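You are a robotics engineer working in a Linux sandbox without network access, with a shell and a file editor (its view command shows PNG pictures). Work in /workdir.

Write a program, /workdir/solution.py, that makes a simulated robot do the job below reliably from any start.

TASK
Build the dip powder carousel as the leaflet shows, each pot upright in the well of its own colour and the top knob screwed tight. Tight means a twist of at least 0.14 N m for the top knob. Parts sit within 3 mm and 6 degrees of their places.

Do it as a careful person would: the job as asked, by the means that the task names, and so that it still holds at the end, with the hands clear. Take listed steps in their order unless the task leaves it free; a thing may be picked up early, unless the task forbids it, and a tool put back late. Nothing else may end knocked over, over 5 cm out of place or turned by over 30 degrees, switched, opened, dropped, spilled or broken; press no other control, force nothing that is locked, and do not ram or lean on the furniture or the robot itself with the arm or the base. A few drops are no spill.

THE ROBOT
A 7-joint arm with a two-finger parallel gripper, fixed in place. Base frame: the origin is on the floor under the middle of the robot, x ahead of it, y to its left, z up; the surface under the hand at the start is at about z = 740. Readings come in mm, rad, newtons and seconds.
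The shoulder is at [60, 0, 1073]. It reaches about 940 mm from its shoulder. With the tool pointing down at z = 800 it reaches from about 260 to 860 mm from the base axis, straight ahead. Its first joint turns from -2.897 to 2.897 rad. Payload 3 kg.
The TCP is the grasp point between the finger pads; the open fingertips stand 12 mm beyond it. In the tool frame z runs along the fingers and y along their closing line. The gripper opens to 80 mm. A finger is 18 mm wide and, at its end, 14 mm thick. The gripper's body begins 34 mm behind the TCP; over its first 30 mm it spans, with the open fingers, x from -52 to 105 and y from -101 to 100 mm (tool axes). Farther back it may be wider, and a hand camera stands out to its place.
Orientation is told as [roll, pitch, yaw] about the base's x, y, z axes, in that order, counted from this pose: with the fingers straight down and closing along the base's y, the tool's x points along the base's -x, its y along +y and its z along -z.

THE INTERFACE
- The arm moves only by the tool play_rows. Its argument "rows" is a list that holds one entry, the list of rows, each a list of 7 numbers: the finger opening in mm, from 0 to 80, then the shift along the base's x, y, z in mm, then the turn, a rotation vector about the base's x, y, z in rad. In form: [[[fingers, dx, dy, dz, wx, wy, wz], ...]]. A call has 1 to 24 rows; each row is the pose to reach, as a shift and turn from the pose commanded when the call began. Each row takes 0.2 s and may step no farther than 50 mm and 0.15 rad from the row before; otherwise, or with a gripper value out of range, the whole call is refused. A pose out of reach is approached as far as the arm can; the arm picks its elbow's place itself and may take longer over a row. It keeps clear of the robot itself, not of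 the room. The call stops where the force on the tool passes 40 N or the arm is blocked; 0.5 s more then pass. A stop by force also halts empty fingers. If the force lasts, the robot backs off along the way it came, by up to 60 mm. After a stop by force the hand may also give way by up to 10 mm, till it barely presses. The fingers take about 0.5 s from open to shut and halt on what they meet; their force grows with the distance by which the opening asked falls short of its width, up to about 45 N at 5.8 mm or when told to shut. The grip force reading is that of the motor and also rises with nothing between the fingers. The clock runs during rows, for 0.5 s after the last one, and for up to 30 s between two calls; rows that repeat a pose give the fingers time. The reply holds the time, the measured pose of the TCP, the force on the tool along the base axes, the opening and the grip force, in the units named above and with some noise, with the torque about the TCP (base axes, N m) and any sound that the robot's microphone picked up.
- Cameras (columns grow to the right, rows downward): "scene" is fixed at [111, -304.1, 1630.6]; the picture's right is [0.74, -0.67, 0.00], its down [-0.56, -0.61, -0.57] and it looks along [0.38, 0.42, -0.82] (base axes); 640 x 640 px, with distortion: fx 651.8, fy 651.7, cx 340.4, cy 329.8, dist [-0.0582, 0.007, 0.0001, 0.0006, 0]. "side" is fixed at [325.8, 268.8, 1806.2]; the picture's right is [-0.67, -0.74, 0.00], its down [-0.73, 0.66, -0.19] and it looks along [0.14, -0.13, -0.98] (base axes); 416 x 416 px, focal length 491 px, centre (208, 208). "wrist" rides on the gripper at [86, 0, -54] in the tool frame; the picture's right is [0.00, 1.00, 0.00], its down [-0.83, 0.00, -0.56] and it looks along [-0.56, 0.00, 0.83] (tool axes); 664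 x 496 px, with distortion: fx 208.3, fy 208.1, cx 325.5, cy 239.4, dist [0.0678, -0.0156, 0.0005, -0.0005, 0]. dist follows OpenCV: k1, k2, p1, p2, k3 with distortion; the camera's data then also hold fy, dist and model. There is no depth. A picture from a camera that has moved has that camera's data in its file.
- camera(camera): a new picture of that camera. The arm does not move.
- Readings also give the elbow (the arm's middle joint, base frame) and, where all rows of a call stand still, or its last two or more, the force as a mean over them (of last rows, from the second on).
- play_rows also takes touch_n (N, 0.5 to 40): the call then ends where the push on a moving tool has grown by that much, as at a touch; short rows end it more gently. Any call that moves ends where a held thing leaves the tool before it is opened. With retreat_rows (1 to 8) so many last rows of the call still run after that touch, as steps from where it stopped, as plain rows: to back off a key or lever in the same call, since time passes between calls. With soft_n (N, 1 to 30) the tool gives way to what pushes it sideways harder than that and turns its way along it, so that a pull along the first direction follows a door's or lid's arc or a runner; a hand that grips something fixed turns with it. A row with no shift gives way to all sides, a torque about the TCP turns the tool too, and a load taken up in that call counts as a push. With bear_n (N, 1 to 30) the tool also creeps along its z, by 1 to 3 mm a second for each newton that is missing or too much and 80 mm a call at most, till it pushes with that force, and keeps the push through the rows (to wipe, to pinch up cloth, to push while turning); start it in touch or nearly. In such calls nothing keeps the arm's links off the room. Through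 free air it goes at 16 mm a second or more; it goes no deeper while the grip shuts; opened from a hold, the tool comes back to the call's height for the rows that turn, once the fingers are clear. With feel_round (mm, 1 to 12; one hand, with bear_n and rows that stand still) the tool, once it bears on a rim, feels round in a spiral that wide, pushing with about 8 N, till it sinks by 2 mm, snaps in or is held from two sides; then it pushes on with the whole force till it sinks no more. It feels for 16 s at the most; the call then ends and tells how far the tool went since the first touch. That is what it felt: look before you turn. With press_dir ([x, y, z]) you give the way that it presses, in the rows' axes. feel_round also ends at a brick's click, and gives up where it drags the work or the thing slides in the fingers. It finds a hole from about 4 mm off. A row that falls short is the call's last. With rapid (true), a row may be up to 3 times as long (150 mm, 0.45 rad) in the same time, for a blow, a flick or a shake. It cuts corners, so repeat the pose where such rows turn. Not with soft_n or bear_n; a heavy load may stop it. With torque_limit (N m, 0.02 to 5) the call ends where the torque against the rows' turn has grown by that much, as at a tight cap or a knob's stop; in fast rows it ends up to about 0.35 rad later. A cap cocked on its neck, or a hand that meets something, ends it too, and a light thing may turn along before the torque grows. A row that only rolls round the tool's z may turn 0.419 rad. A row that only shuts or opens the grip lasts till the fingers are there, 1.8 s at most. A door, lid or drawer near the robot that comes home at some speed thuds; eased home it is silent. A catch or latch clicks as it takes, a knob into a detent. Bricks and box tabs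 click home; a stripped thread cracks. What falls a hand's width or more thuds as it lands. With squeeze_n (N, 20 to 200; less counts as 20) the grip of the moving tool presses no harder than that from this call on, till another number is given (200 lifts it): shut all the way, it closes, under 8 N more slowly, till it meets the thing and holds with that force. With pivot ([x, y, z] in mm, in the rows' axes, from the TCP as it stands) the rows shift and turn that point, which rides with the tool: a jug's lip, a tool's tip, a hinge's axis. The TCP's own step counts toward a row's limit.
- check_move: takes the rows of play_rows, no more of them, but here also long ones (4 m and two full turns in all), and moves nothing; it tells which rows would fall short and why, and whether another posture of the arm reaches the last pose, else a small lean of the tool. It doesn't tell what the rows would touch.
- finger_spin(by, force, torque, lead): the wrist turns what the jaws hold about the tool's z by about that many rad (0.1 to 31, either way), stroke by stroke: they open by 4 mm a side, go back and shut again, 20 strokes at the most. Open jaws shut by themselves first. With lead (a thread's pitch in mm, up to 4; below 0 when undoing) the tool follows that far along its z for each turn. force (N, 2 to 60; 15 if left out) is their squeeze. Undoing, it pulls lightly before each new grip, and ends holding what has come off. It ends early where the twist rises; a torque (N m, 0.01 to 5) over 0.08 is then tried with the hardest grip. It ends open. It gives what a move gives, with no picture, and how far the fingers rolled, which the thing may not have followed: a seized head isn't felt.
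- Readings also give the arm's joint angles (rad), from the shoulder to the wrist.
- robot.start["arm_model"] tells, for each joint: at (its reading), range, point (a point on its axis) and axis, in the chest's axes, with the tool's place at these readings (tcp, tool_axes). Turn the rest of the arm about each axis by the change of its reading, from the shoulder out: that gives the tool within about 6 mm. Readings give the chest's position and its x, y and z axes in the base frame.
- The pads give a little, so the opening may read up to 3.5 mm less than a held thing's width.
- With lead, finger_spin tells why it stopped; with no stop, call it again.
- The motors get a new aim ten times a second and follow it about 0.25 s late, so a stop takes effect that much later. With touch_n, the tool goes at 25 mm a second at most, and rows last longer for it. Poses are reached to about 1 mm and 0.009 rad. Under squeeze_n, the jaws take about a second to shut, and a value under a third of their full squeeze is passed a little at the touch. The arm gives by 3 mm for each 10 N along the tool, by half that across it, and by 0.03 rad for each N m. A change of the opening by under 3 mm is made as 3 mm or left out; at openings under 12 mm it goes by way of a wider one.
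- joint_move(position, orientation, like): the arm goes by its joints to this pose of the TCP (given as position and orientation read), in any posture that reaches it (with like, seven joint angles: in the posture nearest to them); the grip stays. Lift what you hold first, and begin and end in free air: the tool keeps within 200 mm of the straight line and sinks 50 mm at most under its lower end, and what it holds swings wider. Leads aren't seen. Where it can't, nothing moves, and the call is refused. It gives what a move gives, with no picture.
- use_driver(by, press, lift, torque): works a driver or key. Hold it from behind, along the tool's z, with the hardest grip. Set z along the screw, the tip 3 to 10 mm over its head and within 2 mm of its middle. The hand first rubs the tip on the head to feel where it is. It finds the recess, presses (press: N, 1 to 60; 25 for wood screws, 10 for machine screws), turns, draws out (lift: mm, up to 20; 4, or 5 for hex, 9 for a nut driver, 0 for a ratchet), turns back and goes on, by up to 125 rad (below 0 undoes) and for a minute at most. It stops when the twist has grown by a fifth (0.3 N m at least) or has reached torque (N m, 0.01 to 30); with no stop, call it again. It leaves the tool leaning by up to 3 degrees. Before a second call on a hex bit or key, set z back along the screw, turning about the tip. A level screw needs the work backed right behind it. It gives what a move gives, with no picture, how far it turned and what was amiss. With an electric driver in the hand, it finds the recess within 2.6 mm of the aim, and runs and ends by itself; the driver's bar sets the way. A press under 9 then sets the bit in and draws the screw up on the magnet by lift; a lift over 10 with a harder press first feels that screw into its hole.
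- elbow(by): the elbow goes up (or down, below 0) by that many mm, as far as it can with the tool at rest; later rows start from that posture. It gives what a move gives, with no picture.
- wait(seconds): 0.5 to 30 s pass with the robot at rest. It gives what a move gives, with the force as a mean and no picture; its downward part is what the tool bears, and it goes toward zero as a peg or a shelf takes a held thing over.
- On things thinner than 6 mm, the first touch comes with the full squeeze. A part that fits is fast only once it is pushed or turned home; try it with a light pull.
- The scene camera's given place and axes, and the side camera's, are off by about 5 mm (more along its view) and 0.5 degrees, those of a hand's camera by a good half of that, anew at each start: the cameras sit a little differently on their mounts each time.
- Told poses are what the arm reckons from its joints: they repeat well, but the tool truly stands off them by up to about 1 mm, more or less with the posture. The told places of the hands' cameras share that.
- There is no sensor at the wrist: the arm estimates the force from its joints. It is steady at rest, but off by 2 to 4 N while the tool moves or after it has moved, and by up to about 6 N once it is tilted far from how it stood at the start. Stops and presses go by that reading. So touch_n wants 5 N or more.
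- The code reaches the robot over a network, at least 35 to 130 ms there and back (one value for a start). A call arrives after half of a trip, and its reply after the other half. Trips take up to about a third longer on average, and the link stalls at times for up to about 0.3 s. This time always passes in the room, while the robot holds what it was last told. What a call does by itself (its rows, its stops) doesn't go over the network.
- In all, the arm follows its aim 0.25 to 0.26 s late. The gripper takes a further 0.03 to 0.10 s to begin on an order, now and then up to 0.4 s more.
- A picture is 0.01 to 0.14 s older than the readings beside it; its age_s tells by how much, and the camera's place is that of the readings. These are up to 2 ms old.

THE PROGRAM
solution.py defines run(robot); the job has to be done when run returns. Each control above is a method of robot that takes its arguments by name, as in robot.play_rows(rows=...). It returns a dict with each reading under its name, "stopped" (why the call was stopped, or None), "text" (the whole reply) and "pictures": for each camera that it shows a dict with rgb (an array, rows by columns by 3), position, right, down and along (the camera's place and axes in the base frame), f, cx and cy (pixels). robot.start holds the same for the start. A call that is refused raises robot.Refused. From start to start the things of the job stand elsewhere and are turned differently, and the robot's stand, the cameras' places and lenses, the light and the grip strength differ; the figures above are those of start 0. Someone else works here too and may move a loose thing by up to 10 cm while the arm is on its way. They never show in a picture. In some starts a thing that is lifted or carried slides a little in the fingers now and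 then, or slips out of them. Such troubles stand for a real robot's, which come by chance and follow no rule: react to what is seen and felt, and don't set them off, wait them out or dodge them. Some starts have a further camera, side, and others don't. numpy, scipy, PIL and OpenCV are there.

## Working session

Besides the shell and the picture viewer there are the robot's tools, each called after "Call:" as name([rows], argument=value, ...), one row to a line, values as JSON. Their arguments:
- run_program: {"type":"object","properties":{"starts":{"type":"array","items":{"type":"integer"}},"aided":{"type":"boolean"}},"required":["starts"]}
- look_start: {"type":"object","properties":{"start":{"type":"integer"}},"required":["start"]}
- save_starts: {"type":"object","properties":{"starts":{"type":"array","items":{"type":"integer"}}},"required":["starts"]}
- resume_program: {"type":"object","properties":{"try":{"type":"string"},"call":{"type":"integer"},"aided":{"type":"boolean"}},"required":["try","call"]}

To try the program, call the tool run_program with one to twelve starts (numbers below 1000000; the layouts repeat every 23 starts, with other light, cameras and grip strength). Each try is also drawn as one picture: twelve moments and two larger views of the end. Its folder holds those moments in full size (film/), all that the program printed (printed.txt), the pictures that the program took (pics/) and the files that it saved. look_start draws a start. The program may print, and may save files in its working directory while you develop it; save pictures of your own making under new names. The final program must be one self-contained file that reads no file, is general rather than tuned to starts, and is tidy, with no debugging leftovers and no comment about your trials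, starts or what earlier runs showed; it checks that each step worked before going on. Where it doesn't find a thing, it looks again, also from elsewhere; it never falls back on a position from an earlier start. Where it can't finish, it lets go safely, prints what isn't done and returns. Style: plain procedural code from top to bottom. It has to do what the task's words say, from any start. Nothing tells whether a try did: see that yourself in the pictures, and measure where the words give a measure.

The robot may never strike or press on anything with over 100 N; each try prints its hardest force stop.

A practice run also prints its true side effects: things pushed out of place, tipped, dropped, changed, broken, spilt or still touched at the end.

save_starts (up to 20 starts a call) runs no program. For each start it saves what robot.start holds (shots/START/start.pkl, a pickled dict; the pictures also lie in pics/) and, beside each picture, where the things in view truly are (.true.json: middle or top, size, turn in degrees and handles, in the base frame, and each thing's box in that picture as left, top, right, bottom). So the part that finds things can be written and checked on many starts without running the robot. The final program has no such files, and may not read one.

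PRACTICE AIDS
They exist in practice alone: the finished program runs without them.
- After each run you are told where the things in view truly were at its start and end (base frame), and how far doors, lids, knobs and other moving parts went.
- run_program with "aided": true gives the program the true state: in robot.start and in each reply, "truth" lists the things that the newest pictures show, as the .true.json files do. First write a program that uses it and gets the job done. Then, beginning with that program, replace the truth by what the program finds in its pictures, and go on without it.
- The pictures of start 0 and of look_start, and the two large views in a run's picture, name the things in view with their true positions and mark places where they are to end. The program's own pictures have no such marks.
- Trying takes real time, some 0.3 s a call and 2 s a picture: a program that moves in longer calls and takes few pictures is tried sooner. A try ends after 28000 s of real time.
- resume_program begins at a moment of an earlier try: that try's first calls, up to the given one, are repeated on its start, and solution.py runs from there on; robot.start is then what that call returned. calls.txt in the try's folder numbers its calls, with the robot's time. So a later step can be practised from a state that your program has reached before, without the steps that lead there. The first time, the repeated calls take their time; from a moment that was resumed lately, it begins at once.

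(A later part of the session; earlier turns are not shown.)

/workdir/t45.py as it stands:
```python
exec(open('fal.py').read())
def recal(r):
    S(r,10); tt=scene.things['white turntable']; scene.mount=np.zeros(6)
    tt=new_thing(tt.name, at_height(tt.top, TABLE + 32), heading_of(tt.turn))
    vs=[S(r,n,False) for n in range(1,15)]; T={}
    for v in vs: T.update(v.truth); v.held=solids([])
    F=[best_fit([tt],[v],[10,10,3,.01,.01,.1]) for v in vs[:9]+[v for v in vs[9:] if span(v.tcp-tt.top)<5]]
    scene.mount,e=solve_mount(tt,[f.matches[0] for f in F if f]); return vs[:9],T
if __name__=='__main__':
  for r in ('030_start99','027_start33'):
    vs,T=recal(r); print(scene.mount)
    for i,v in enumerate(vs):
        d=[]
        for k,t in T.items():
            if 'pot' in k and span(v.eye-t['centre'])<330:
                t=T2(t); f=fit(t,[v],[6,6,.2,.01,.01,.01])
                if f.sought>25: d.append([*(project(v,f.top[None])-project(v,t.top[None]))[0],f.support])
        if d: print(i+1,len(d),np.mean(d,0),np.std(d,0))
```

View /workdir/runs/034_start14/film.png

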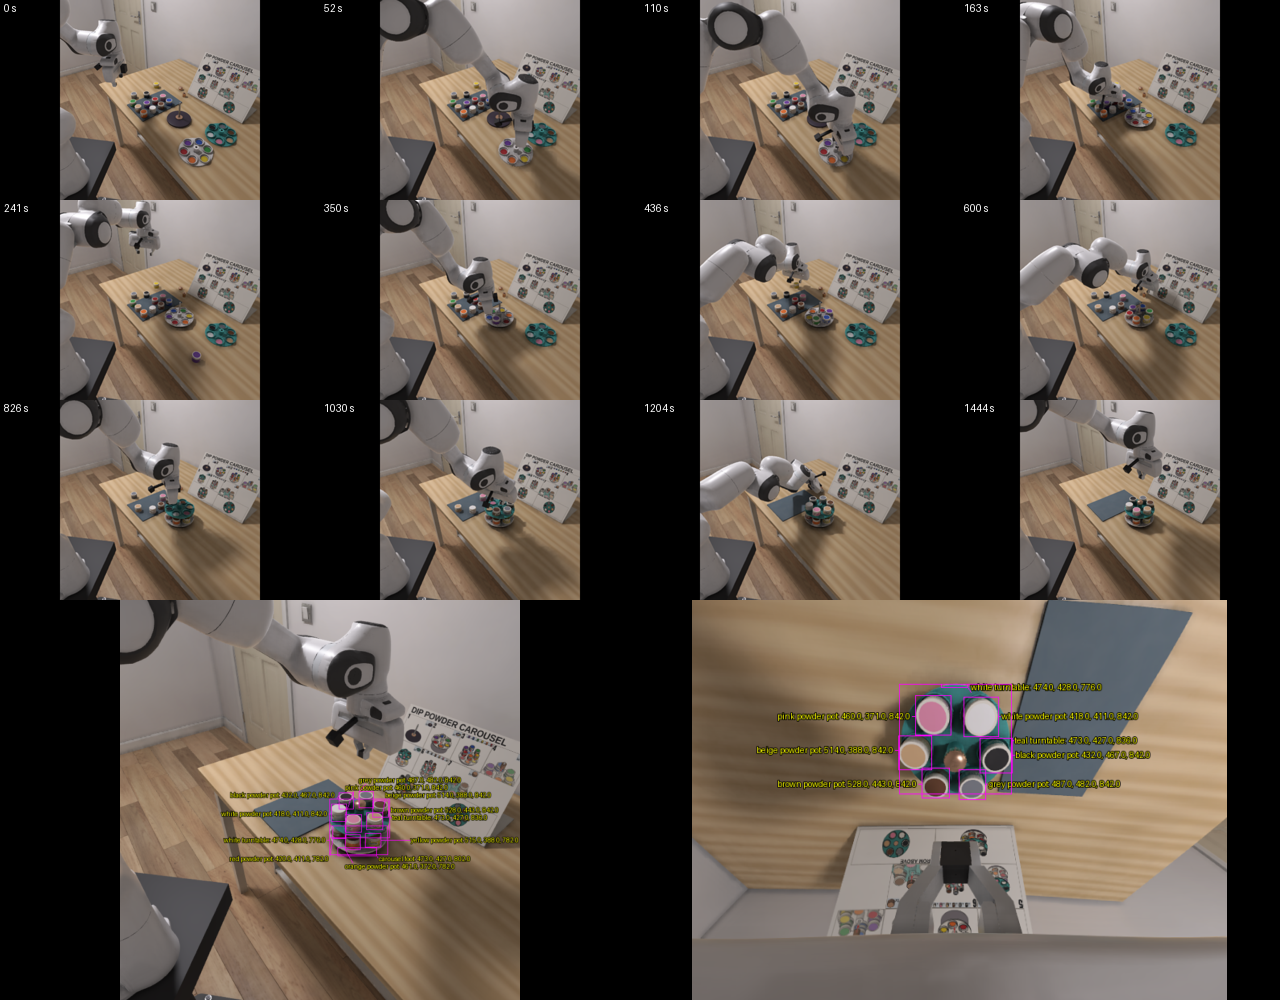

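Call:
run_program(starts=[242,243,244,245,230,231,232,233,234,235,236,237])

```text
start 242: the program ran to its end; ended at 1093 s after 552 calls; force stops 0; side effects: none; picture: runs/035_start242/film.png
truly, at the start (base frame, mm): carousel foot middle [429.0, 350.0, 802.0], turned -51.0 degrees; red powder pot middle [240.0, 487.0, 763.0], turned -45.0 degrees; orange powder pot middle [217.0, 339.0, 763.0], turned 156.0 degrees; yellow powder pot middle [198.0, 646.0, 757.0], turned -90.0 degrees; green powder pot middle [77.0, 571.0, 757.0], turned 179.0 degrees; blue powder pot middle [356.0, 479.0, 763.0], turned 151.0 degrees; purple powder pot middle [196.0, 443.0, 763.0], turned -45.0 degrees; white turntable middle [482.0, 147.0, 756.0], turned -48.0 degrees; white powder pot middle [241.0, 398.0, 763.0], turned -45.0 degrees; pink powder pot middle [284.0, 531.0, 763.0], turned -45.0 degrees; beige powder pot middle [152.0, 400.0, 763.0], turned -45.0 degrees; brown powder pot middle [285.0, 442.0, 763.0], turned -45.0 degrees; grey powder pot middle [151.0, 489.0, 763.0], turned -45.0 degrees; black powder pot middle [194.0, 532.0, 763.0], turned -45.0 degrees; teal turntable middle [629.0, 269.0, 756.0], turned -45.0 degrees; spacer sleeve middle [412.0, 593.0, 754.0], turned -101.0 degrees
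truly, at the end (base frame, mm): carousel foot middle [429.0, 350.0, 802.0], turned -51.0 degrees; red powder pot middle [374.0, 338.0, 782.0], turned -123.0 degrees; orange powder pot middle [412.0, 296.0, 782.0], turned 15.0 degrees; yellow powder pot middle [468.0, 307.0, 782.0], turned -25.0 degrees; green powder pot middle [485.0, 362.0, 782.0], turned -88.0 degrees; blue powder pot middle [447.0, 404.0, 782.0], turned -23.0 degrees; purple powder pot middle [392.0, 392.0, 782.0], turned 84.0 degrees; white turntable middle [430.0, 350.0, 776.0], turned -48.0 degrees; white powder pot middle [374.0, 338.0, 842.0], turned -107.0 degrees; pink powder pot middle [413.0, 295.0, 842.0], turned -48.0 degrees; beige powder pot middle [469.0, 308.0, 842.0], turned 3.0 degrees; brown powder pot middle [486.0, 362.0, 842.0], turned 126.0 degrees; grey powder pot middle [447.0, 405.0, 842.0], turned 120.0 degrees; black powder pot middle [392.0, 392.0, 842.0], turned -167.0 degrees; teal turntable middle [430.0, 350.0, 836.0], turned -47.0 degrees; spacer sleeve middle [430.0, 350.0, 806.0], turned -89.0 degrees
1093 v81 The carousel is built.

start 243: the program ran to its end; ended at 1271 s after 646 calls; force stops 0; side effects: none; picture: runs/035_start243/film.png
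truly, at the start (base frame, mm): carousel foot middle [631.0, 113.0, 802.0], turned -175.0 degrees; red powder pot middle [564.0, 325.0, 763.0], turned -90.0 degrees; orange powder pot middle [440.0, 261.0, 763.0], turned -90.0 degrees; yellow powder pot middle [625.0, 479.0, 757.0], turned -177.0 degrees; green powder pot middle [426.0, 415.0, 763.0], turned 159.0 degrees; blue powder pot middle [618.0, 319.0, 763.0], turned -91.0 degrees; purple powder pot middle [502.0, 325.0, 763.0], turned -90.0 degrees; white turntable middle [491.0, -106.0, 756.0], turned 180.0 degrees; white powder pot middle [502.0, 261.0, 763.0], turned -90.0 degrees; pink powder pot middle [691.0, 248.0, 763.0], turned 91.0 degrees; beige powder pot middle [440.0, 325.0, 763.0], turned -90.0 degrees; brown powder pot middle [613.0, 250.0, 763.0], turned -94.0 degrees; grey powder pot middle [427.0, 477.0, 757.0], turned -1.0 degrees; black powder pot middle [564.0, 389.0, 763.0], turned -90.0 degrees; teal turntable middle [686.0, -133.0, 756.0], turned -91.0 degrees; spacer sleeve middle [741.0, 369.0, 751.0], turned 82.0 degrees
truly, at the end (base frame, mm): carousel foot middle [631.0, 112.0, 802.0], turned -175.0 degrees; red powder pot middle [577.0, 132.0, 782.0], turned -153.0 degrees; orange powder pot middle [587.0, 75.0, 782.0], turned 168.0 degrees; yellow powder pot middle [641.0, 56.0, 782.0], turned -105.0 degrees; green powder pot middle [685.0, 93.0, 782.0], turned -99.0 degrees; blue powder pot middle [675.0, 149.0, 782.0], turned 162.0 degrees; purple powder pot middle [621.0, 168.0, 782.0], turned 146.0 degrees; white turntable middle [631.0, 112.0, 776.0], turned -79.0 degrees; white powder pot middle [575.0, 130.0, 842.0], turned -139.0 degrees; pink powder pot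 middle [587.0, 75.0, 842.0], turned -85.0 degrees; beige powder pot middle [641.0, 56.0, 842.0], turned -35.0 degrees; brown powder pot middle [684.0, 95.0, 842.0], turned 126.0 degrees; grey powder pot middle [673.0, 150.0, 842.0], turned 159.0 degrees; black powder pot middle [619.0, 168.0, 842.0], turned 153.0 degrees; teal turntable middle [630.0, 113.0, 836.0], turned -78.0 degrees; spacer sleeve middle [631.0, 112.0, 806.0], turned 118.0 degrees
459 v45 sleeve: it has to be stood up and gripped anew
492 v46 sleeve: it is not on the post
551 v57 sleeve: it has to be stood up and gripped anew
577 v58 sleeve: it is not on the post
1271 v105 The carousel is built.

start 244: the program ran to its end; ended at 1139 s after 555 calls; force stops 0; side effects: none; picture: runs/035_start244/film.png
truly, at the start (base frame, mm): carousel foot middle [473.0, 428.0, 802.0], turned -138.0 degrees; red powder pot middle [310.0, 558.0, 763.0], turned -45.0 degrees; orange powder pot middle [268.0, 425.0, 763.0], turned -45.0 degrees; yellow powder pot middle [282.0, 760.0, 757.0], turned -51.0 degrees; green powder pot middle [177.0, 515.0, 763.0], turned -45.0 degrees; blue powder pot middle [400.0, 556.0, 763.0], turned -45.0 degrees; purple powder pot middle [267.0, 514.0, 763.0], turned -45.0 degrees; white turntable middle [568.0, 213.0, 756.0], turned -47.0 degrees; white powder pot middle [312.0, 469.0, 763.0], turned -45.0 degrees; pink powder pot middle [354.0, 602.0, 763.0], turned -45.0 degrees; beige powder pot middle [223.0, 470.0, 763.0], turned -45.0 degrees; brown powder pot middle [356.0, 513.0, 763.0], turned -45.0 degrees; grey powder pot middle [156.0, 608.0, 757.0], turned -160.0 degrees; black powder pot middle [240.0, 619.0, 763.0], turned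 139.0 degrees; teal turntable middle [700.0, 339.0, 756.0], turned -45.0 degrees; spacer sleeve middle [491.0, 666.0, 754.0], turned 170.0 degrees
truly, at the end (base frame, mm): carousel foot middle [473.0, 428.0, 802.0], turned -138.0 degrees; red powder pot middle [420.0, 412.0, 782.0], turned -34.0 degrees; orange powder pot middle [460.0, 373.0, 782.0], turned -161.0 degrees; yellow powder pot middle [515.0, 388.0, 782.0], turned 3.0 degrees; green powder pot middle [529.0, 444.0, 782.0], turned 54.0 degrees; blue powder pot middle [487.0, 483.0, 782.0], turned 110.0 degrees; purple powder pot middle [433.0, 467.0, 782.0], turned -178.0 degrees; white turntable middle [474.0, 428.0, 776.0], turned -43.0 degrees; white powder pot middle [419.0, 412.0, 842.0], turned -62.0 degrees; pink powder pot middle [459.0, 372.0, 842.0], turned -43.0 degrees; beige powder pot middle [514.0, 387.0, 842.0], turned 9.0 degrees; brown powder pot middle [529.0, 442.0, 842.0], turned 142.0 degrees; grey powder pot middle [489.0, 483.0, 842.0], turned 4.0 degrees; black powder pot middle [434.0, 468.0, 842.0], turned 19.0 degrees; teal turntable middle [474.0, 427.0, 836.0], turned -45.0 degrees; spacer sleeve middle [474.0, 428.0, 806.0], turned 176.0 degrees
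1138 v81 The carousel is built.

start 245: the program ran to its end; ended at 1380 s after 713 calls; force stops 0; side effects: none; picture: runs/035_start245/film.png
truly, at the start (base frame, mm): carousel foot middle [671.0, 46.0, 802.0], turned -76.0 degrees; red powder pot middle [614.0, 275.0, 763.0], turned -90.0 degrees; orange powder pot middle [490.0, 211.0, 763.0], turned -90.0 degrees; yellow powder pot middle [732.0, 387.0, 760.0], turned -91.0 degrees; green powder pot middle [490.0, 339.0, 763.0], turned -90.0 degrees; blue powder pot middle [679.0, 198.0, 763.0], turned 48.0 degrees; purple powder pot middle [552.0, 275.0, 763.0], turned -90.0 degrees; white turntable middle [539.0, -161.0, 756.0], turned -99.0 degrees; white powder pot middle [552.0, 211.0, 763.0], turned -90.0 degrees; pink powder pot middle [676.0, 275.0, 763.0], turned -90.0 degrees; beige powder pot middle [490.0, 275.0, 763.0], turned -90.0 degrees; brown powder pot middle [614.0, 211.0, 763.0], turned -90.0 degrees; grey powder pot middle [506.0, 434.0, 757.0], turned -9.0 degrees; black powder pot middle [644.0, 409.0, 757.0], turned 150.0 degrees; teal turntable middle [737.0, -153.0, 756.0], turned -89.0 degrees; spacer sleeve middle [863.0, 290.0, 754.0], turned -177.0 degrees
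truly, at the end (base frame, mm): carousel foot middle [671.0, 46.0, 802.0], turned -76.0 degrees; red powder pot middle [620.0, 70.0, 782.0], turned -161.0 degrees; orange powder pot middle [624.0, 13.0, 782.0], turned 160.0 degrees; yellow powder pot middle [676.0, -12.0, 782.0], turned -32.0 degrees; green powder pot middle [723.0, 21.0, 782.0], turned 9.0 degrees; blue powder pot middle [719.0, 77.0, 782.0], turned -127.0 degrees; purple powder pot middle [667.0, 102.0, 782.0], turned -135.0 degrees; white turntable middle [672.0, 45.0, 776.0], turned -85.0 degrees; white powder pot middle [620.0, 71.0, 842.0], turned -141.0 degrees; pink powder pot middle [624.0, 13.0, 842.0], turned -101.0 degrees; beige powder pot middle [675.0, -12.0, 842.0], turned -37.0 degrees; brown powder pot middle [723.0, 20.0, 842.0], turned 83.0 degrees; grey powder pot middle [719.0, 77.0, 842.0], turned 151.0 degrees; black powder pot middle [667.0, 103.0, 842.0], turned 30.0 degrees; teal turntable middle [671.0, 46.0, 836.0], turned -86.0 degrees; spacer sleeve middle [672.0, 45.0, 806.0], turned -149.0 degrees
114 v16 white turntable: it slipped out of the fingers
117 v17 white turntable: it is not on its seat
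551 v57 sleeve: it has to be stood up and gripped anew
584 v58 sleeve: it is not on the post
1089 v103 knob: it slipped out of the fingers
1105 v104 knob: it is not tight on its seat
1380 v118 The carousel is built.

start 230: the program ran to its end; ended at 1188 s after 583 calls; force stops 0; side effects: none; picture: runs/035_start230/film.png
truly, at the start (base frame, mm): carousel foot middle [535.0, 54.0, 802.0], turned -79.0 degrees; red powder pot middle [464.0, 275.0, 763.0], turned -90.0 degrees; orange powder pot middle [340.0, 211.0, 763.0], turned -90.0 degrees; yellow powder pot middle [526.0, 339.0, 763.0], turned -90.0 degrees; green powder pot middle [326.0, 430.0, 757.0], turned -1.0 degrees; blue powder pot middle [532.0, 171.0, 762.0], turned -1.0 degrees; purple powder pot middle [402.0, 275.0, 763.0], turned -90.0 degrees; white turntable middle [398.0, -166.0, 756.0], turned -85.0 degrees; white powder pot middle [402.0, 211.0, 763.0], turned -90.0 degrees; pink powder pot middle [526.0, 275.0, 763.0], turned -90.0 degrees; beige powder pot middle [340.0, 275.0, 763.0], turned -90.0 degrees; brown powder pot middle [464.0, 211.0, 763.0], turned -90.0 degrees; grey powder pot middle [518.0, 408.0, 757.0], turned -92.0 degrees; black powder pot middle [426.0, 387.0, 760.0], turned 148.0 degrees; teal turntable middle [585.0, -155.0, 756.0], turned -90.0 degrees; spacer sleeve middle [648.0, 229.0, 754.0], turned 51.0 degrees
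truly, at the end (base frame, mm): carousel foot middle [535.0, 54.0, 802.0], turned -79.0 degrees; red powder pot middle [484.0, 76.0, 782.0], turned 113.0 degrees; orange powder pot middle [490.0, 20.0, 782.0], turned 162.0 degrees; yellow powder pot middle [542.0, -3.0, 782.0], turned -47.0 degrees; green powder pot middle [588.0, 31.0, 782.0], turned 126.0 degrees; blue powder pot middle [582.0, 88.0, 782.0], turned -73.0 degrees; purple powder pot middle [529.0, 110.0, 782.0], turned 49.0 degrees; white turntable middle [536.0, 54.0, 776.0], turned -83.0 degrees; white powder pot middle [484.0, 77.0, 842.0], turned -147.0 degrees; pink powder pot middle [489.0, 21.0, 842.0], turned -92.0 degrees; beige powder pot middle [540.0, -3.0, 842.0], turned -47.0 degrees; brown powder pot middle [587.0, 29.0, 842.0], turned 80.0 degrees; grey powder pot middle [582.0, 86.0, 842.0], turned 70.0 degrees; black powder pot middle [531.0, 110.0, 842.0], turned 14.0 degrees; teal turntable middle [536.0, 54.0, 836.0], turned -85.0 degrees; spacer sleeve middle [536.0, 54.0, 806.0], turned 61.0 degrees
549 v49 teal turntable: it is not where it was
554 v50 teal turntable: it is not on its seat
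1188 v93 The carousel is built.

start 231: the program ran to its end; ended at 1157 s after 561 calls; force stops 0; side effects: none; picture: runs/035_start231/film.png
truly, at the start (base frame, mm): carousel foot middle [560.0, 465.0, 802.0], turned -123.0 degrees; red powder pot middle [293.0, 576.0, 763.0], turned 113.0 degrees; orange powder pot middle [268.0, 425.0, 763.0], turned -45.0 degrees; yellow powder pot middle [148.0, 627.0, 757.0], turned -146.0 degrees; green powder pot middle [177.0, 515.0, 763.0], turned -45.0 degrees; blue powder pot middle [434.0, 547.0, 763.0], turned 122.0 degrees; purple powder pot middle [267.0, 514.0, 763.0], turned -45.0 degrees; white turntable middle [531.0, 235.0, 756.0], turned -46.0 degrees; white powder pot middle [347.0, 438.0, 761.0], turned -159.0 degrees; pink powder pot middle [354.0, 602.0, 763.0], turned -45.0 degrees; beige powder pot middle [223.0, 470.0, 763.0], turned -45.0 degrees; brown powder pot middle [339.0, 529.0, 763.0], turned -81.0 degrees; grey powder pot middle [205.0, 700.0, 757.0], turned 33.0 degrees; black powder pot middle [243.0, 615.0, 763.0], turned 51.0 degrees; teal turntable middle [702.0, 322.0, 756.0], turned -45.0 degrees; spacer sleeve middle [333.0, 706.0, 760.0], turned -139.0 degrees
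truly, at the end (base frame, mm): carousel foot middle [560.0, 465.0, 802.0], turned -123.0 degrees; red powder pot middle [505.0, 452.0, 782.0], turned 118.0 degrees; orange powder pot middle [544.0, 410.0, 782.0], turned -92.0 degrees; yellow powder pot middle [598.0, 424.0, 782.0], turned -105.0 degrees; green powder pot middle [615.0, 478.0, 782.0], turned 51.0 degrees; blue powder pot middle [577.0, 519.0, 782.0], turned -53.0 degrees; purple powder pot middle [521.0, 506.0, 782.0], turned -163.0 degrees; white turntable middle [560.0, 465.0, 776.0], turned -47.0 degrees; white powder pot middle [505.0, 452.0, 842.0], turned 158.0 degrees; pink powder pot middle [543.0, 410.0, 842.0], turned -100.0 degrees; beige powder pot middle [599.0, 423.0, 842.0], turned 6.0 degrees; brown powder pot middle [616.0, 478.0, 842.0], turned 38.0 degrees; grey powder pot middle [578.0, 519.0, 842.0], turned -164.0 degrees; black powder pot middle [522.0, 507.0, 842.0], turned -75.0 degrees; teal turntable middle [560.0, 465.0, 836.0], turned -47.0 degrees; spacer sleeve middle [560.0, 465.0, 806.0], turned -126.0 degrees
754 v70 pink pot: it is not where it was
763 v72 pink pot: it does not sit in its well
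1157 v94 The carousel is built.

start 232: the program ran to its end; ended at 1220 s after 590 calls; force stops 0; side effects: none; picture: runs/035_start232/film.png
truly, at the start (base frame, mm): carousel foot middle [490.0, 515.0, 802.0], turned 19.0 degrees; red powder pot middle [275.0, 593.0, 763.0], turned -45.0 degrees; orange powder pot middle [233.0, 460.0, 763.0], turned -45.0 degrees; yellow powder pot middle [59.0, 619.0, 757.0], turned -7.0 degrees; green powder pot middle [179.0, 598.0, 763.0], turned 124.0 degrees; blue powder pot middle [364.0, 592.0, 763.0], turned -45.0 degrees; purple powder pot middle [231.0, 549.0, 763.0], turned -45.0 degrees; white turntable middle [547.0, 219.0, 756.0], turned -42.0 degrees; white powder pot middle [276.0, 504.0, 763.0], turned -45.0 degrees; pink powder pot middle [319.0, 637.0, 763.0], turned -45.0 degrees; beige powder pot middle [187.0, 506.0, 763.0], turned -45.0 degrees; brown powder pot middle [320.0, 548.0, 763.0], turned -45.0 degrees; grey powder pot middle [241.0, 716.0, 761.0], turned 58.0 degrees; black powder pot middle [230.0, 639.0, 763.0], turned -45.0 degrees; teal turntable middle [670.0, 365.0, 756.0], turned -49.0 degrees; spacer sleeve middle [461.0, 696.0, 754.0], turned 146.0 degrees
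truly, at the end (base frame, mm): carousel foot middle [490.0, 515.0, 802.0], turned 19.0 degrees; red powder pot middle [437.0, 495.0, 782.0], turned -115.0 degrees; orange powder pot middle [481.0, 459.0, 782.0], turned 28.0 degrees; yellow powder pot middle [534.0, 479.0, 782.0], turned 30.0 degrees; green powder pot middle [544.0, 535.0, 782.0], turned -125.0 degrees; blue powder pot middle [500.0, 571.0, 782.0], turned 123.0 degrees; purple powder pot middle [447.0, 551.0, 782.0], turned -85.0 degrees; white turntable middle [490.0, 515.0, 776.0], turned -39.0 degrees; white powder pot middle [437.0, 495.0, 842.0], turned -93.0 degrees; pink powder pot middle [481.0, 459.0, 842.0], turned -42.0 degrees; beige powder pot middle [534.0, 478.0, 842.0], turned 11.0 degrees; brown powder pot middle [544.0, 535.0, 842.0], turned 112.0 degrees; grey powder pot middle [500.0, 572.0, 842.0], turned -132.0 degrees; black powder pot middle [446.0, 552.0, 842.0], turned -162.0 degrees; teal turntable middle [490.0, 515.0, 836.0], turned -40.0 degrees; spacer sleeve middle [490.0, 515.0, 806.0], turned 175.0 degrees
113 v16 white turntable: it is not where it was
118 v17 white turntable: it is not on its seat
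1220 v93 The carousel is built.

start 233: the program ran to its end; ended at 1072 s after 546 calls; force stops 0; side effects: none; picture: runs/035_start233/film.png
truly, at the start (base frame, mm): carousel foot middle [531.0, 397.0, 802.0], turned 141.0 degrees; red powder pot middle [310.0, 487.0, 763.0], turned -45.0 degrees; orange powder pot middle [268.0, 354.0, 763.0], turned -45.0 degrees; yellow powder pot middle [320.0, 629.0, 763.0], turned -118.0 degrees; green powder pot middle [179.0, 469.0, 763.0], turned -15.0 degrees; blue powder pot middle [400.0, 486.0, 763.0], turned -45.0 degrees; purple powder pot middle [267.0, 443.0, 763.0], turned -45.0 degrees; white turntable middle [552.0, 147.0, 756.0], turned -43.0 degrees; white powder pot middle [352.0, 381.0, 762.0], turned -162.0 degrees; pink powder pot middle [346.0, 543.0, 763.0], turned 53.0 degrees; beige powder pot middle [223.0, 400.0, 763.0], turned -45.0 degrees; brown powder pot middle [441.0, 521.0, 763.0], turned -134.0 degrees; grey powder pot middle [104.0, 518.0, 757.0], turned -162.0 degrees; black powder pot middle [265.0, 532.0, 763.0], turned -45.0 degrees; teal turntable middle [723.0, 247.0, 756.0], turned -41.0 degrees; spacer sleeve middle [420.0, 696.0, 754.0], turned 7.0 degrees
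truly, at the end (base frame, mm): carousel foot middle [532.0, 396.0, 802.0], turned 141.0 degrees; red powder pot middle [475.0, 387.0, 782.0], turned -127.0 degrees; orange powder pot middle [512.0, 343.0, 782.0], turned -124.0 degrees; yellow powder pot middle [568.0, 352.0, 782.0], turned -67.0 degrees; green powder pot middle [588.0, 406.0, 782.0], turned 139.0 degrees; blue powder pot middle [552.0, 450.0, 782.0], turned 139.0 degrees; purple powder pot middle [496.0, 440.0, 782.0], turned -113.0 degrees; white turntable middle [532.0, 396.0, 776.0], turned -50.0 degrees; white powder pot middle [476.0, 383.0, 842.0], turned 153.0 degrees; pink powder pot middle [516.0, 341.0, 842.0], turned 57.0 degrees; beige powder pot middle [571.0, 355.0, 842.0], turned 12.0 degrees; brown powder pot middle [588.0, 411.0, 842.0], turned 89.0 degrees; grey powder pot middle [547.0, 452.0, 842.0], turned -2.0 degrees; black powder pot middle [492.0, 438.0, 842.0], turned -163.0 degrees; teal turntable middle [531.0, 397.0, 836.0], turned -46.0 degrees; spacer sleeve middle [531.0, 397.0, 806.0], turned 37.0 degrees
1072 v81 The carousel is built.

start 234: the program ran to its end; ended at 1199 s after 568 calls; force stops 0; side effects: none; picture: runs/035_start234/film.png
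truly, at the start (base frame, mm): carousel foot middle [516.0, -9.0, 802.0], turned -173.0 degrees; red powder pot middle [464.0, 225.0, 763.0], turned -90.0 degrees; orange powder pot middle [344.0, 128.0, 763.0], turned 94.0 degrees; yellow powder pot middle [586.0, 394.0, 757.0], turned 74.0 degrees; green powder pot middle [402.0, 296.0, 763.0], turned -58.0 degrees; blue powder pot middle [526.0, 161.0, 763.0], turned -90.0 degrees; purple powder pot middle [402.0, 225.0, 763.0], turned -90.0 degrees; white turntable middle [392.0, -197.0, 756.0], turned -83.0 degrees; white powder pot middle [402.0, 161.0, 763.0], turned -90.0 degrees; pink powder pot middle [526.0, 225.0, 763.0], turned -90.0 degrees; beige powder pot middle [330.0, 187.0, 763.0], turned 176.0 degrees; brown powder pot middle [464.0, 161.0, 763.0], turned -90.0 degrees; grey powder pot middle [349.0, 381.0, 757.0], turned -80.0 degrees; black powder pot middle [464.0, 289.0, 763.0], turned -90.0 degrees; teal turntable middle [585.0, -205.0, 756.0], turned -90.0 degrees; spacer sleeve middle [600.0, 239.0, 760.0], turned 79.0 degrees
truly, at the end (base frame, mm): carousel foot middle [516.0, -9.0, 802.0], turned -173.0 degrees; red powder pot middle [466.0, 17.0, 782.0], turned 101.0 degrees; orange powder pot middle [468.0, -38.0, 782.0], turned -40.0 degrees; yellow powder pot middle [516.0, -66.0, 782.0], turned 118.0 degrees; green powder pot middle [565.0, -37.0, 782.0], turned -47.0 degrees; blue powder pot middle [564.0, 20.0, 782.0], turned 154.0 degrees; purple powder pot middle [516.0, 47.0, 782.0], turned 46.0 degrees; white turntable middle [516.0, -9.0, 776.0], turned -89.0 degrees; white powder pot middle [466.0, 19.0, 842.0], turned -147.0 degrees; pink powder pot middle [467.0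, -39.0, 842.0], turned -93.0 degrees; beige powder pot middle [516.0, -66.0, 842.0], turned -127.0 degrees; brown powder pot middle [566.0, -37.0, 842.0], turned 80.0 degrees; grey powder pot middle [565.0, 20.0, 842.0], turned 66.0 degrees; black powder pot middle [515.0, 48.0, 842.0], turned 144.0 degrees; teal turntable middle [516.0, -9.0, 836.0], turned -89.0 degrees; spacer sleeve middle [516.0, -9.0, 806.0], turned 48.0 degrees
1199 v81 The carousel is built.

start 235: the program ran to its end; ended at 1215 s after 607 calls; force stops 0; side effects: none; picture: runs/035_start235/film.png
truly, at the start (base frame, mm): carousel foot middle [383.0, 405.0, 802.0], turned -73.0 degrees; red powder pot middle [204.0, 523.0, 763.0], turned -45.0 degrees; orange powder pot middle [162.0, 390.0, 763.0], turned -45.0 degrees; yellow powder pot middle [22.0, 583.0, 757.0], turned 150.0 degrees; green powder pot middle [104.0, 541.0, 763.0], turned 104.0 degrees; blue powder pot middle [293.0, 521.0, 763.0], turned -45.0 degrees; purple powder pot middle [161.0, 479.0, 763.0], turned -45.0 degrees; white turntable middle [462.0, 165.0, 756.0], turned -36.0 degrees; white powder pot middle [206.0, 433.0, 763.0], turned -45.0 degrees; pink powder pot middle [248.0, 566.0, 763.0], turned -45.0 degrees; beige powder pot middle [117.0, 435.0, 763.0], turned -45.0 degrees; brown powder pot middle [250.0, 477.0, 763.0], turned -45.0 degrees; grey powder pot middle [193.0, 709.0, 757.0], turned 90.0 degrees; black powder pot middle [101.0, 645.0, 757.0], turned -130.0 degrees; teal turntable middle [594.0, 304.0, 756.0], turned -45.0 degrees; spacer sleeve middle [364.0, 634.0, 754.0], turned 130.0 degrees
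truly, at the end (base frame, mm): carousel foot middle [383.0, 405.0, 802.0], turned -73.0 degrees; red powder pot middle [330.0, 384.0, 782.0], turned -118.0 degrees; orange powder pot middle [375.0, 349.0, 782.0], turned -157.0 degrees; yellow powder pot middle [428.0, 369.0, 782.0], turned -171.0 degrees; green powder pot middle [437.0, 425.0, 782.0], turned -150.0 degrees; blue powder pot middle [392.0, 461.0, 782.0], turned 118.0 degrees; purple powder pot middle [340.0, 441.0, 782.0], turned 96.0 degrees; white turntable middle [383.0, 405.0, 776.0], turned -38.0 degrees; white powder pot middle [330.0, 385.0, 842.0], turned -66.0 degrees; pink powder pot middle [375.0, 349.0, 842.0], turned -45.0 degrees; beige powder pot middle [428.0, 368.0, 842.0], turned 6.0 degrees; brown powder pot middle [438.0, 425.0, 842.0], turned 138.0 degrees; grey powder pot middle [394.0, 461.0, 842.0], turned -100.0 degrees; black powder pot middle [340.0, 442.0, 842.0], turned 102.0 degrees; teal turntable middle [384.0, 405.0, 836.0], turned -40.0 degrees; spacer sleeve middle [384.0, 405.0, 806.0], turned 132.0 degrees
554 v49 teal turntable: it slipped out of the fingers
558 v50 teal turntable: it is not on its seat
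1214 v93 The carousel is built.

start 236: the program ran to its end; ended at 1362 s after 683 calls; force stops 0; side effects: none; picture: runs/035_start236/film.png
truly, at the start (base frame, mm): carousel foot middle [380.0, 522.0, 802.0], turned -60.0 degrees; red powder pot middle [204.0, 664.0, 763.0], turned -45.0 degrees; orange powder pot middle [193.0, 494.0, 760.0], turned -21.0 degrees; yellow powder pot middle [16.0, 713.0, 757.0], turned -120.0 degrees; green powder pot middle [176.0, 839.0, 757.0], turned -149.0 degrees; blue powder pot middle [293.0, 663.0, 763.0], turned -45.0 degrees; purple powder pot middle [161.0, 620.0, 763.0], turned -45.0 degrees; white turntable middle [439.0, 319.0, 756.0], turned -45.0 degrees; white powder pot middle [206.0, 575.0, 763.0], turned -45.0 degrees; pink powder pot middle [248.0, 708.0, 763.0], turned -45.0 degrees; beige powder pot middle [117.0, 576.0, 763.0], turned -45.0 degrees; brown powder pot middle [250.0, 619.0, 763.0], turned -45.0 degrees; grey powder pot middle [115.0, 665.0, 763.0], turned -45.0 degrees; black powder pot middle [145.0, 755.0, 761.0], turned 4.0 degrees; teal turntable middle [596.0, 428.0, 756.0], turned -51.0 degrees; spacer sleeve middle [226.0, 756.0, 760.0], turned -135.0 degrees
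truly, at the end (base frame, mm): carousel foot middle [380.0, 522.0, 802.0], turned -60.0 degrees; red powder pot middle [330.0, 494.0, 782.0], turned -105.0 degrees; orange powder pot middle [379.0, 465.0, 782.0], turned -69.0 degrees; yellow powder pot middle [428.0, 493.0, 782.0], turned -73.0 degrees; green powder pot middle [430.0, 550.0, 782.0], turned 69.0 degrees; blue powder pot middle [381.0, 579.0, 782.0], turned 123.0 degrees; purple powder pot middle [332.0, 552.0, 782.0], turned -166.0 degrees; white turntable middle [380.0, 522.0, 776.0], turned -31.0 degrees; white powder pot middle [330.0, 495.0, 842.0], turned -53.0 degrees; pink powder pot middle [378.0, 465.0, 842.0], turned -38.0 degrees; beige powder pot middle [428.0, 492.0, 842.0], turned 12.0 degrees; brown powder pot middle [429.0, 549.0, 842.0], turned 154.0 degrees; grey powder pot middle [381.0, 579.0, 842.0], turned 129.0 degrees; black powder pot middle [331.0, 552.0, 842.0], turned -112.0 degrees; teal turntable middle [380.0, 522.0, 836.0], turned -31.0 degrees; spacer sleeve middle [380.0, 522.0, 806.0], turned -178.0 degrees
268 v29 green pot: it has to be stood up and gripped anew
303 v31 green pot: it does not sit in its well
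460 v50 orange pot: it is not where it was
470 v52 orange pot: it does not sit in its well
618 v70 sleeve: it is not where it was
624 v71 sleeve: it is not on the post
666 v81 sleeve: it is not where it was
669 v82 sleeve: it is not on the post
1362 v129 The carousel is built.

start 237: the program ran to its end; ended at 1243 s after 618 calls; force stops 0; side effects: none; picture: runs/035_start237/film.png
truly, at the start (base frame, mm): carousel foot middle [456.0, 413.0, 802.0], turned -56.0 degrees; red powder pot middle [275.0, 523.0, 763.0], turned -45.0 degrees; orange powder pot middle [233.0, 390.0, 763.0], turned -45.0 degrees; yellow powder pot middle [268.0, 651.0, 763.0], turned -180.0 degrees; green powder pot middle [150.0, 641.0, 757.0], turned -77.0 degrees; blue powder pot middle [364.0, 521.0, 763.0], turned -45.0 degrees; purple powder pot middle [231.0, 479.0, 763.0], turned -45.0 degrees; white turntable middle [544.0, 154.0, 756.0], turned -40.0 degrees; white powder pot middle [276.0, 433.0, 763.0], turned -45.0 degrees; pink powder pot middle [319.0, 566.0, 763.0], turned -45.0 degrees; beige powder pot middle [171.0, 434.0, 763.0], turned -93.0 degrees; brown powder pot middle [320.0, 477.0, 763.0], turned -45.0 degrees; grey powder pot middle [186.0, 524.0, 763.0], turned -45.0 degrees; black powder pot middle [230.0, 568.0, 763.0], turned -45.0 degrees; teal turntable middle [658.0, 309.0, 756.0], turned -47.0 degrees; spacer sleeve middle [442.0, 627.0, 754.0], turned -130.0 degrees
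truly, at the end (base frame, mm): carousel foot middle [456.0, 413.0, 802.0], turned -56.0 degrees; red powder pot middle [402.0, 397.0, 782.0], turned -117.0 degrees; orange powder pot middle [443.0, 357.0, 782.0], turned -163.0 degrees; yellow powder pot middle [497.0, 373.0, 782.0], turned -125.0 degrees; green powder pot middle [511.0, 428.0, 782.0], turned 37.0 degrees; blue powder pot middle [470.0, 468.0, 782.0], turned 110.0 degrees; purple powder pot middle [415.0, 452.0, 782.0], turned -179.0 degrees; white turntable middle [456.0, 413.0, 776.0], turned -44.0 degrees; white powder pot middle [401.0, 398.0, 842.0], turned -73.0 degrees; pink powder pot middle [442.0, 358.0, 842.0], turned -42.0 degrees; beige powder pot middle [497.0, 373.0, 842.0], turned -40.0 degrees; brown powder pot middle [511.0, 428.0, 842.0], turned 130.0 degrees; grey powder pot middle [471.0, 468.0, 842.0], turned 126.0 degrees; black powder pot middle [416.0, 453.0, 842.0], turned -161.0 degrees; teal turntable middle [456.0, 413.0, 836.0], turned -45.0 degrees; spacer sleeve middle [456.0, 413.0, 806.0], turned -108.0 degrees
573 v51 teal turntable: it hangs askew
596 v52 teal turntable: it is not on its seat
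1243 v95 The carousel is built.
```

```bash
cd /workdir && awk '$1>=455 && $1<=472' runs/035_start236/log.txt | cut -c1-200; echo ...; awk '$1>=605 && $1<=760' runs/035_start236/log.txt | grep -v "1020\.\|1019\." | cut -c1-200; echo ......; awk '$1>=425 && $1<=660' runs/035_start243/log.txt | grep -v "1020\.\|1019\."| cut -c1-200; echo ....; awk '$1>=540 && $1<=680' runs/035_start237/log.txt | grep -v "1020\.\|1019\."| cut -c1-200; cat off.py fal.py sv.py
```

```text
460 look 50 [197.3 489.5 798.6] 
460 ## orange pot: it is not where it was
466 look 51 [330.1 495.2 914.6] 
470 look 52 [329.1 496.3 915.4] 
470 ## orange pot: it does not sit in its well
470 > survey
...
605 stop [328.6, 495.1, 792.9] [-0.4, -0.8, 0.5] 38.1 14.4 stopped in row 12: the force on the tool changed by as much  []
605 > spin_turntable 0.02699906260596663
607 > release 45
612 look 69 [328.8 492.6 915.1] 
612 > fit_sleeve sleeve
618 look 70 [224.7 756.6 915.2] 
618 ## sleeve: it is not where it was
624 look 71 [379.1 522.6 914.5] 
624 ## sleeve: it is not on the post
624 > survey
645 > fit_sleeve sleeve
666 look 81 [224.8 755.4 914.9] 
666 ## sleeve: it is not where it was
669 look 82 [379.4 522.5 915.5] 
669 ## sleeve: it is not on the post
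669 > survey
690 > fit_sleeve sleeve
710 look 92 [225.  756.2 914.7] 
719 look 93 [224.7 755.2 801.2] 
722    grip twist 50 lean 0
729    width 21.1 35.7
729 > carry
739 look 94 [378.6 522.5 904.9] 
746 stop [379.2, 522.8, 876.3] [0.4, -1.2, -0.3] 21.1 36.3 stopped in row 12: the force on the tool changed by as much  []
749 stop [380.1, 522.5, 841.3] [0.1, -0.7, 1.4] 21.1 35.9 stopped in row 14: the force on the tool changed by as much  []
749 > release
752 look 95 [379.8 522.4 914.6] 
752 > fit_turntable teal turntable
755 look 96 [595.9 428.  914.6] 
......
432 stop [577.2, 132.0, 792.7] [-1.4, -0.2, 1.6] 38.4 14.6 stopped in row 13: the force on the tool changed by as much  []
432 > release 45
437 look 43 [576.5 132.1 914.6] 
437 > fit_sleeve sleeve
441 look 44 [737.6 369.3 915.2] 
448 look 45 [745.6 368.6 787.2] 
451    grip twist -34 lean 0
459    width 20.7 36.4
459 ## sleeve: it has to be stood up and gripped anew
459 > set_aside
459 > carry
478 stop [445.8, -104.7, 763.5] [-1.6, -1.1, 4.6] 20.7 36.1 stopped in row 15: the force on the tool changed by as much  []
478 > release 50
492 look 46 [631.  112.2 915. ] 
492 ## sleeve: it is not on the post
492 > survey
511 > fit_sleeve sleeve
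531 look 56 [ 445.9 -106.6  915.6] 
540 look 57 [ 445.4 -107.7  787.9] 
544    grip twist 96 lean 0.4
551    width 20.7 36.1
551 ## sleeve: it has to be stood up and gripped anew
551 > set_aside
551 > carry
569 stop [450.2, -109.0, 762.4] [-3.3, -1.7, 4.3] 20.7 35.8 stopped in row 14: the force on the tool changed by as much  []
569 > release 50
577 look 58 [630.8 113.1 914.9] 
577 ## sleeve: it is not on the post
577 > survey
597 > fit_sleeve sleeve
615 look 68 [ 449.2 -106.8  915.4] 
624 look 69 [ 448.5 -107.7  794.2] 
627    grip twist -50 lean 0
635    width 20.7 35.8
635 > carry
643 look 70 [630.8 113.3 904.4] 
650 stop [630.7, 112.9, 877.0] [-0.9, -1.4, 0.9] 20.7 35.8 stopped in row 11: the force on the tool changed by as much  []
655 > release
658 look 71 [630.3 113.4 915.6] 
658 > fit_turntable teal turntable
....
542    grip twist 0 lean 0
549    width 25.0 23.8
549 > carry
560 look 50 [456.2 412.  908.9] 
568 stop [456.3, 414.6, 871.4] [1.1, 1.7, -1.8] 25.0 23.4 stopped in row 15: the force on the tool changed by as much  []
569 stop [456.3, 414.5, 870.9] [1.3, 1.3, -0.8] 25.0 24.2 stopped in row 2: the force on the tool changed by as much a []
569 > feel_for_hole 5
573 stop [456.2, 413.5, 856.0] [0.0, 2.0, -0.4] 25.0 23.8 stopped in row 2: it sank and bears again, or is held from t ['the tool went since the first touch: [-0.1, -1.0, -14.5]']
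573 look 51 [456.2 413.5 856. ] 
573 ## teal turntable: it hangs askew
573 > set_aside
573 > carry
589 stop [548.3, 153.4, 775.6] [0.7, -0.2, 3.0] 25.0 23.5 stopped in row 14: the force on the tool changed by as much  []
589 > release 52
596 look 52 [455.9 411.4 914.8] 
596 ## teal turntable: it is not on its seat
596 > survey
618 > fit_turntable teal turntable
636 look 62 [546.3 153.8 915.3] 
645 look 63 [547.5 153.5 800.2] 
648    grip twist 50 lean 0
654    width 25.7 24.0
654 > carry
664 look 64 [457.2 412.2 908.5] 
675 look 65 [456.7 412.4 849.9] 
675 > release
679 look 66 [456.5 411.7 914.8] 
679 > fit_pot black pot
import pickle,glob,json,os,time
exec(''.join(open(f).read() for f in sorted(glob.glob('/workdir/src/[a-e]_*.py'))))
np.set_printoptions(precision=2,suppress=True,linewidth=220)
def reset():
    scene.white=np.ones(3,np.float32); scene.mount=np.zeros(6); scene.things={}; scene.done=set(); scene.leaflet=None; arm.held=None
def V(run,t):
    d=pickle.load(open(f'/workdir/runs/{run}/{t}.pkl','rb')); arm.reading=d; arm.place=np.array(d['position'],float); arm.turn=Rotation.from_euler('xyz',d['orientation'])
    v=make_view(d['pictures']['wrist']); v.truth={tname(t['name']):t for t in d['truth']}; return v
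def tname(n): return n.replace(' powder','').replace('carousel ','').replace('spacer ','').replace('top ','')
def T2(t):
    n=tname(t['name']); top=np.array([*t['centre'][:2],t['centre'][2]+t['size'][2]/2])
    return new_thing(n,top,np.radians(t['yaw']+180))
def begin(run):
    reset(); vs=[V(run,f'sv{i}') for i in range(4)]; balance(vs); return vs
RUNS=[r.split('/')[-1] for r in sorted(glob.glob('/workdir/runs/006_*')+glob.glob('/workdir/runs/010_*'))]
def begin16(run):
    reset(); vs=[V(run,f'sv{i}') for i in range(14)]; balance(vs[:9])
    for v in vs[9:]: v.rgb/=scene.white
    scene.middle=(bearing(vs[1].tcp)+bearing(vs[2].tcp))/2
    T={}
    for v in vs: T.update(v.truth)
    return vs[:9],vs[9:],T
R16=[r.split('/')[-1] for r in sorted(glob.glob('/workdir/runs/016_*'))]
def S(run,n,state=True):
    """load view n of a dev run, restoring the program's state"""
    run=glob.glob(f'/workdir/runs/{run}*')[0].split('/')[-1]
    d=pickle.load(open(f'/workdir/runs/{run}/v{n}.pkl','rb'))
    if state: vars(scene).update(d['state'][0])
    arm.held=d['state'][1]
    arm.reading=d; arm.place=np.array(d['position'],float); arm.turn=Rotation.from_euler('xyz',d['orientation'])
    v=make_view(d['pictures']['wrist']); v.truth={tname(t['name']):t for t in d.get('truth',[])}; v.raw=d['pictures']['wrist']['rgb']; return v
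def draw(v,things,scale=2,crop=None,reach=3):
    from PIL import Image
    im=cv2.resize(np.ascontiguousarray(v.raw),None,fx=scale,fy=scale,interpolation=cv2.INTER_CUBIC)
    for th in things:
        m=outline(th); px=project(v,th.top+th.turn.apply(m[:,:3]))
        for p in px: cv2.circle(im,tuple(((p+.5)*scale-.5).round().astype(int)),1,(255,255,0),-1)
        mt=match_edges(v,th,reach,solids([th]))
        for p in mt.pixels: cv2.circle(im,tuple(((p+.5)*scale-.5).round().astype(int)),1,(255,0,0),-1)
    im=Image.fromarray(im)
    return im.crop([c*scale for c in crop]) if crop else im
exec(open('off.py').read())
from PIL import Image
def surveys():
    for r in ('019_start1','019_start6','019_start7'):
        N=len(glob.glob(f'runs/{r}/v*.pkl'))
        for a in (N-17,N-8): yield r,a
    for a in (68,78,88): yield '027_start27',a
def load(r,a):
    S(r,30 if r.startswith('019') else a+9); vs=[S(r,i,False) for i in range(a,a+9)]; arm.held=None
    for v in vs: v.held=solids([])
    T={}
    for v in vs: T.update(v.truth)
    return vs,T
def with_truth(T,but):
    for n in [n for n in scene.things if 'pot' in n or n in COPPER]: del scene.things[n]
    for n,t in T.items():
        if n!=but and ('pot' in n or n in COPPER) and t['centre'][2]>700 and (t['centre'][2]<775):
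            scene.things[n]=new_thing(n,np.array(t['centre'])+17*UP)
def crop(v,p,half=45,size=150,marks=()):
    px=project(v,p[None])[0]; s=208*half/np.linalg.norm(v.eye-p)*1.2
    im=Image.fromarray(v.raw).transform((size,size),Image.EXTENT,(px[0]-s+.5,px[1]-s+.5,px[0]+s+.5,px[1]+s+.5),Image.BICUBIC)
    im=np.array(im)
    for pts,col in marks:
        for q in (project(v,pts)-px+s)/(2*s)*size: cv2.circle(im,tuple(q.round().astype(int)),1,col,-1)
    return im
def save(ims,n,f='tmp/a.png'):
    ims=ims+[ims[0]*0]*(-len(ims)%n); Image.fromarray(np.vstack([np.hstack(ims[i:i+n]) for i in range(0,len(ims),n)])).save(f)
_s0=surveys
def surveys():
    yield from _s0()
    for r in ('028_start27','028_start48','028_start120','028_start146'):
        for l in open(f'runs/{r}/log.txt'):
            if 'SURVEY' in l: yield r,int(l.split()[-1])
def load(r,a):
    S(r,30 if r.startswith('019') else a+8); vs=[S(r,i,False) for i in range(a,a+9)]; arm.held=None
    for v in vs: v.held=solids([])
    T={}
    for v in vs: T.update(v.truth)
    return vs,T
_load=load
def load(r,a):
    o=_load(r,a)
    if not hasattr(scene,'front') or r.startswith('019'): scene.front=min(t.top@scene.leaflet.away for t in scene.things.values())
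    return o
# all recorded surveys, with a fresh calibration
__name__='x'
exec(open('t45.py').read())
import re
def all_surveys():
    out=[]
    for r in sorted(glob.glob('runs/02[01239]_*')+glob.glob('runs/02[78]_*')+glob.glob('runs/03*')):
        if not os.path.exists(r+'/v15.pkl') or not os.path.exists(r+'/log.txt'): continue
        L=open(r+'/log.txt').read().split('\n')
        for i,l in enumerate(L):
            if '> survey' in l or 'SURVEY' in l:
                ns=[int(x.split()[2]) for x in L[i+1:i+14] if ' look ' in x][:9]
                if len(ns)==9: out.append((r[5:],ns[0]))
    return out
_M={}
def mount_of(r):
    f=f'tmp/mount_{r}.npy'
    if not os.path.exists(f): recal(r); np.save(f,scene.mount)
    return np.load(f)
def survey_of(r,a):
    m=mount_of(r); S(r,15 if a==1 else a+8); scene.mount=m
    vs=[S(r,n,False) for n in range(a,a+9)]; T={}; arm.held=None
    for v in vs: T.update(v.truth); v.held=solids([])
    if a==1: scene.done={'foot'}
    return vs,T
def pmap(f,J):
    from multiprocessing import Pool
    with Pool(2) as P:
        for l in P.imap(f,J):
            if l: print(l,flush=True)
__name__='__main__'
```

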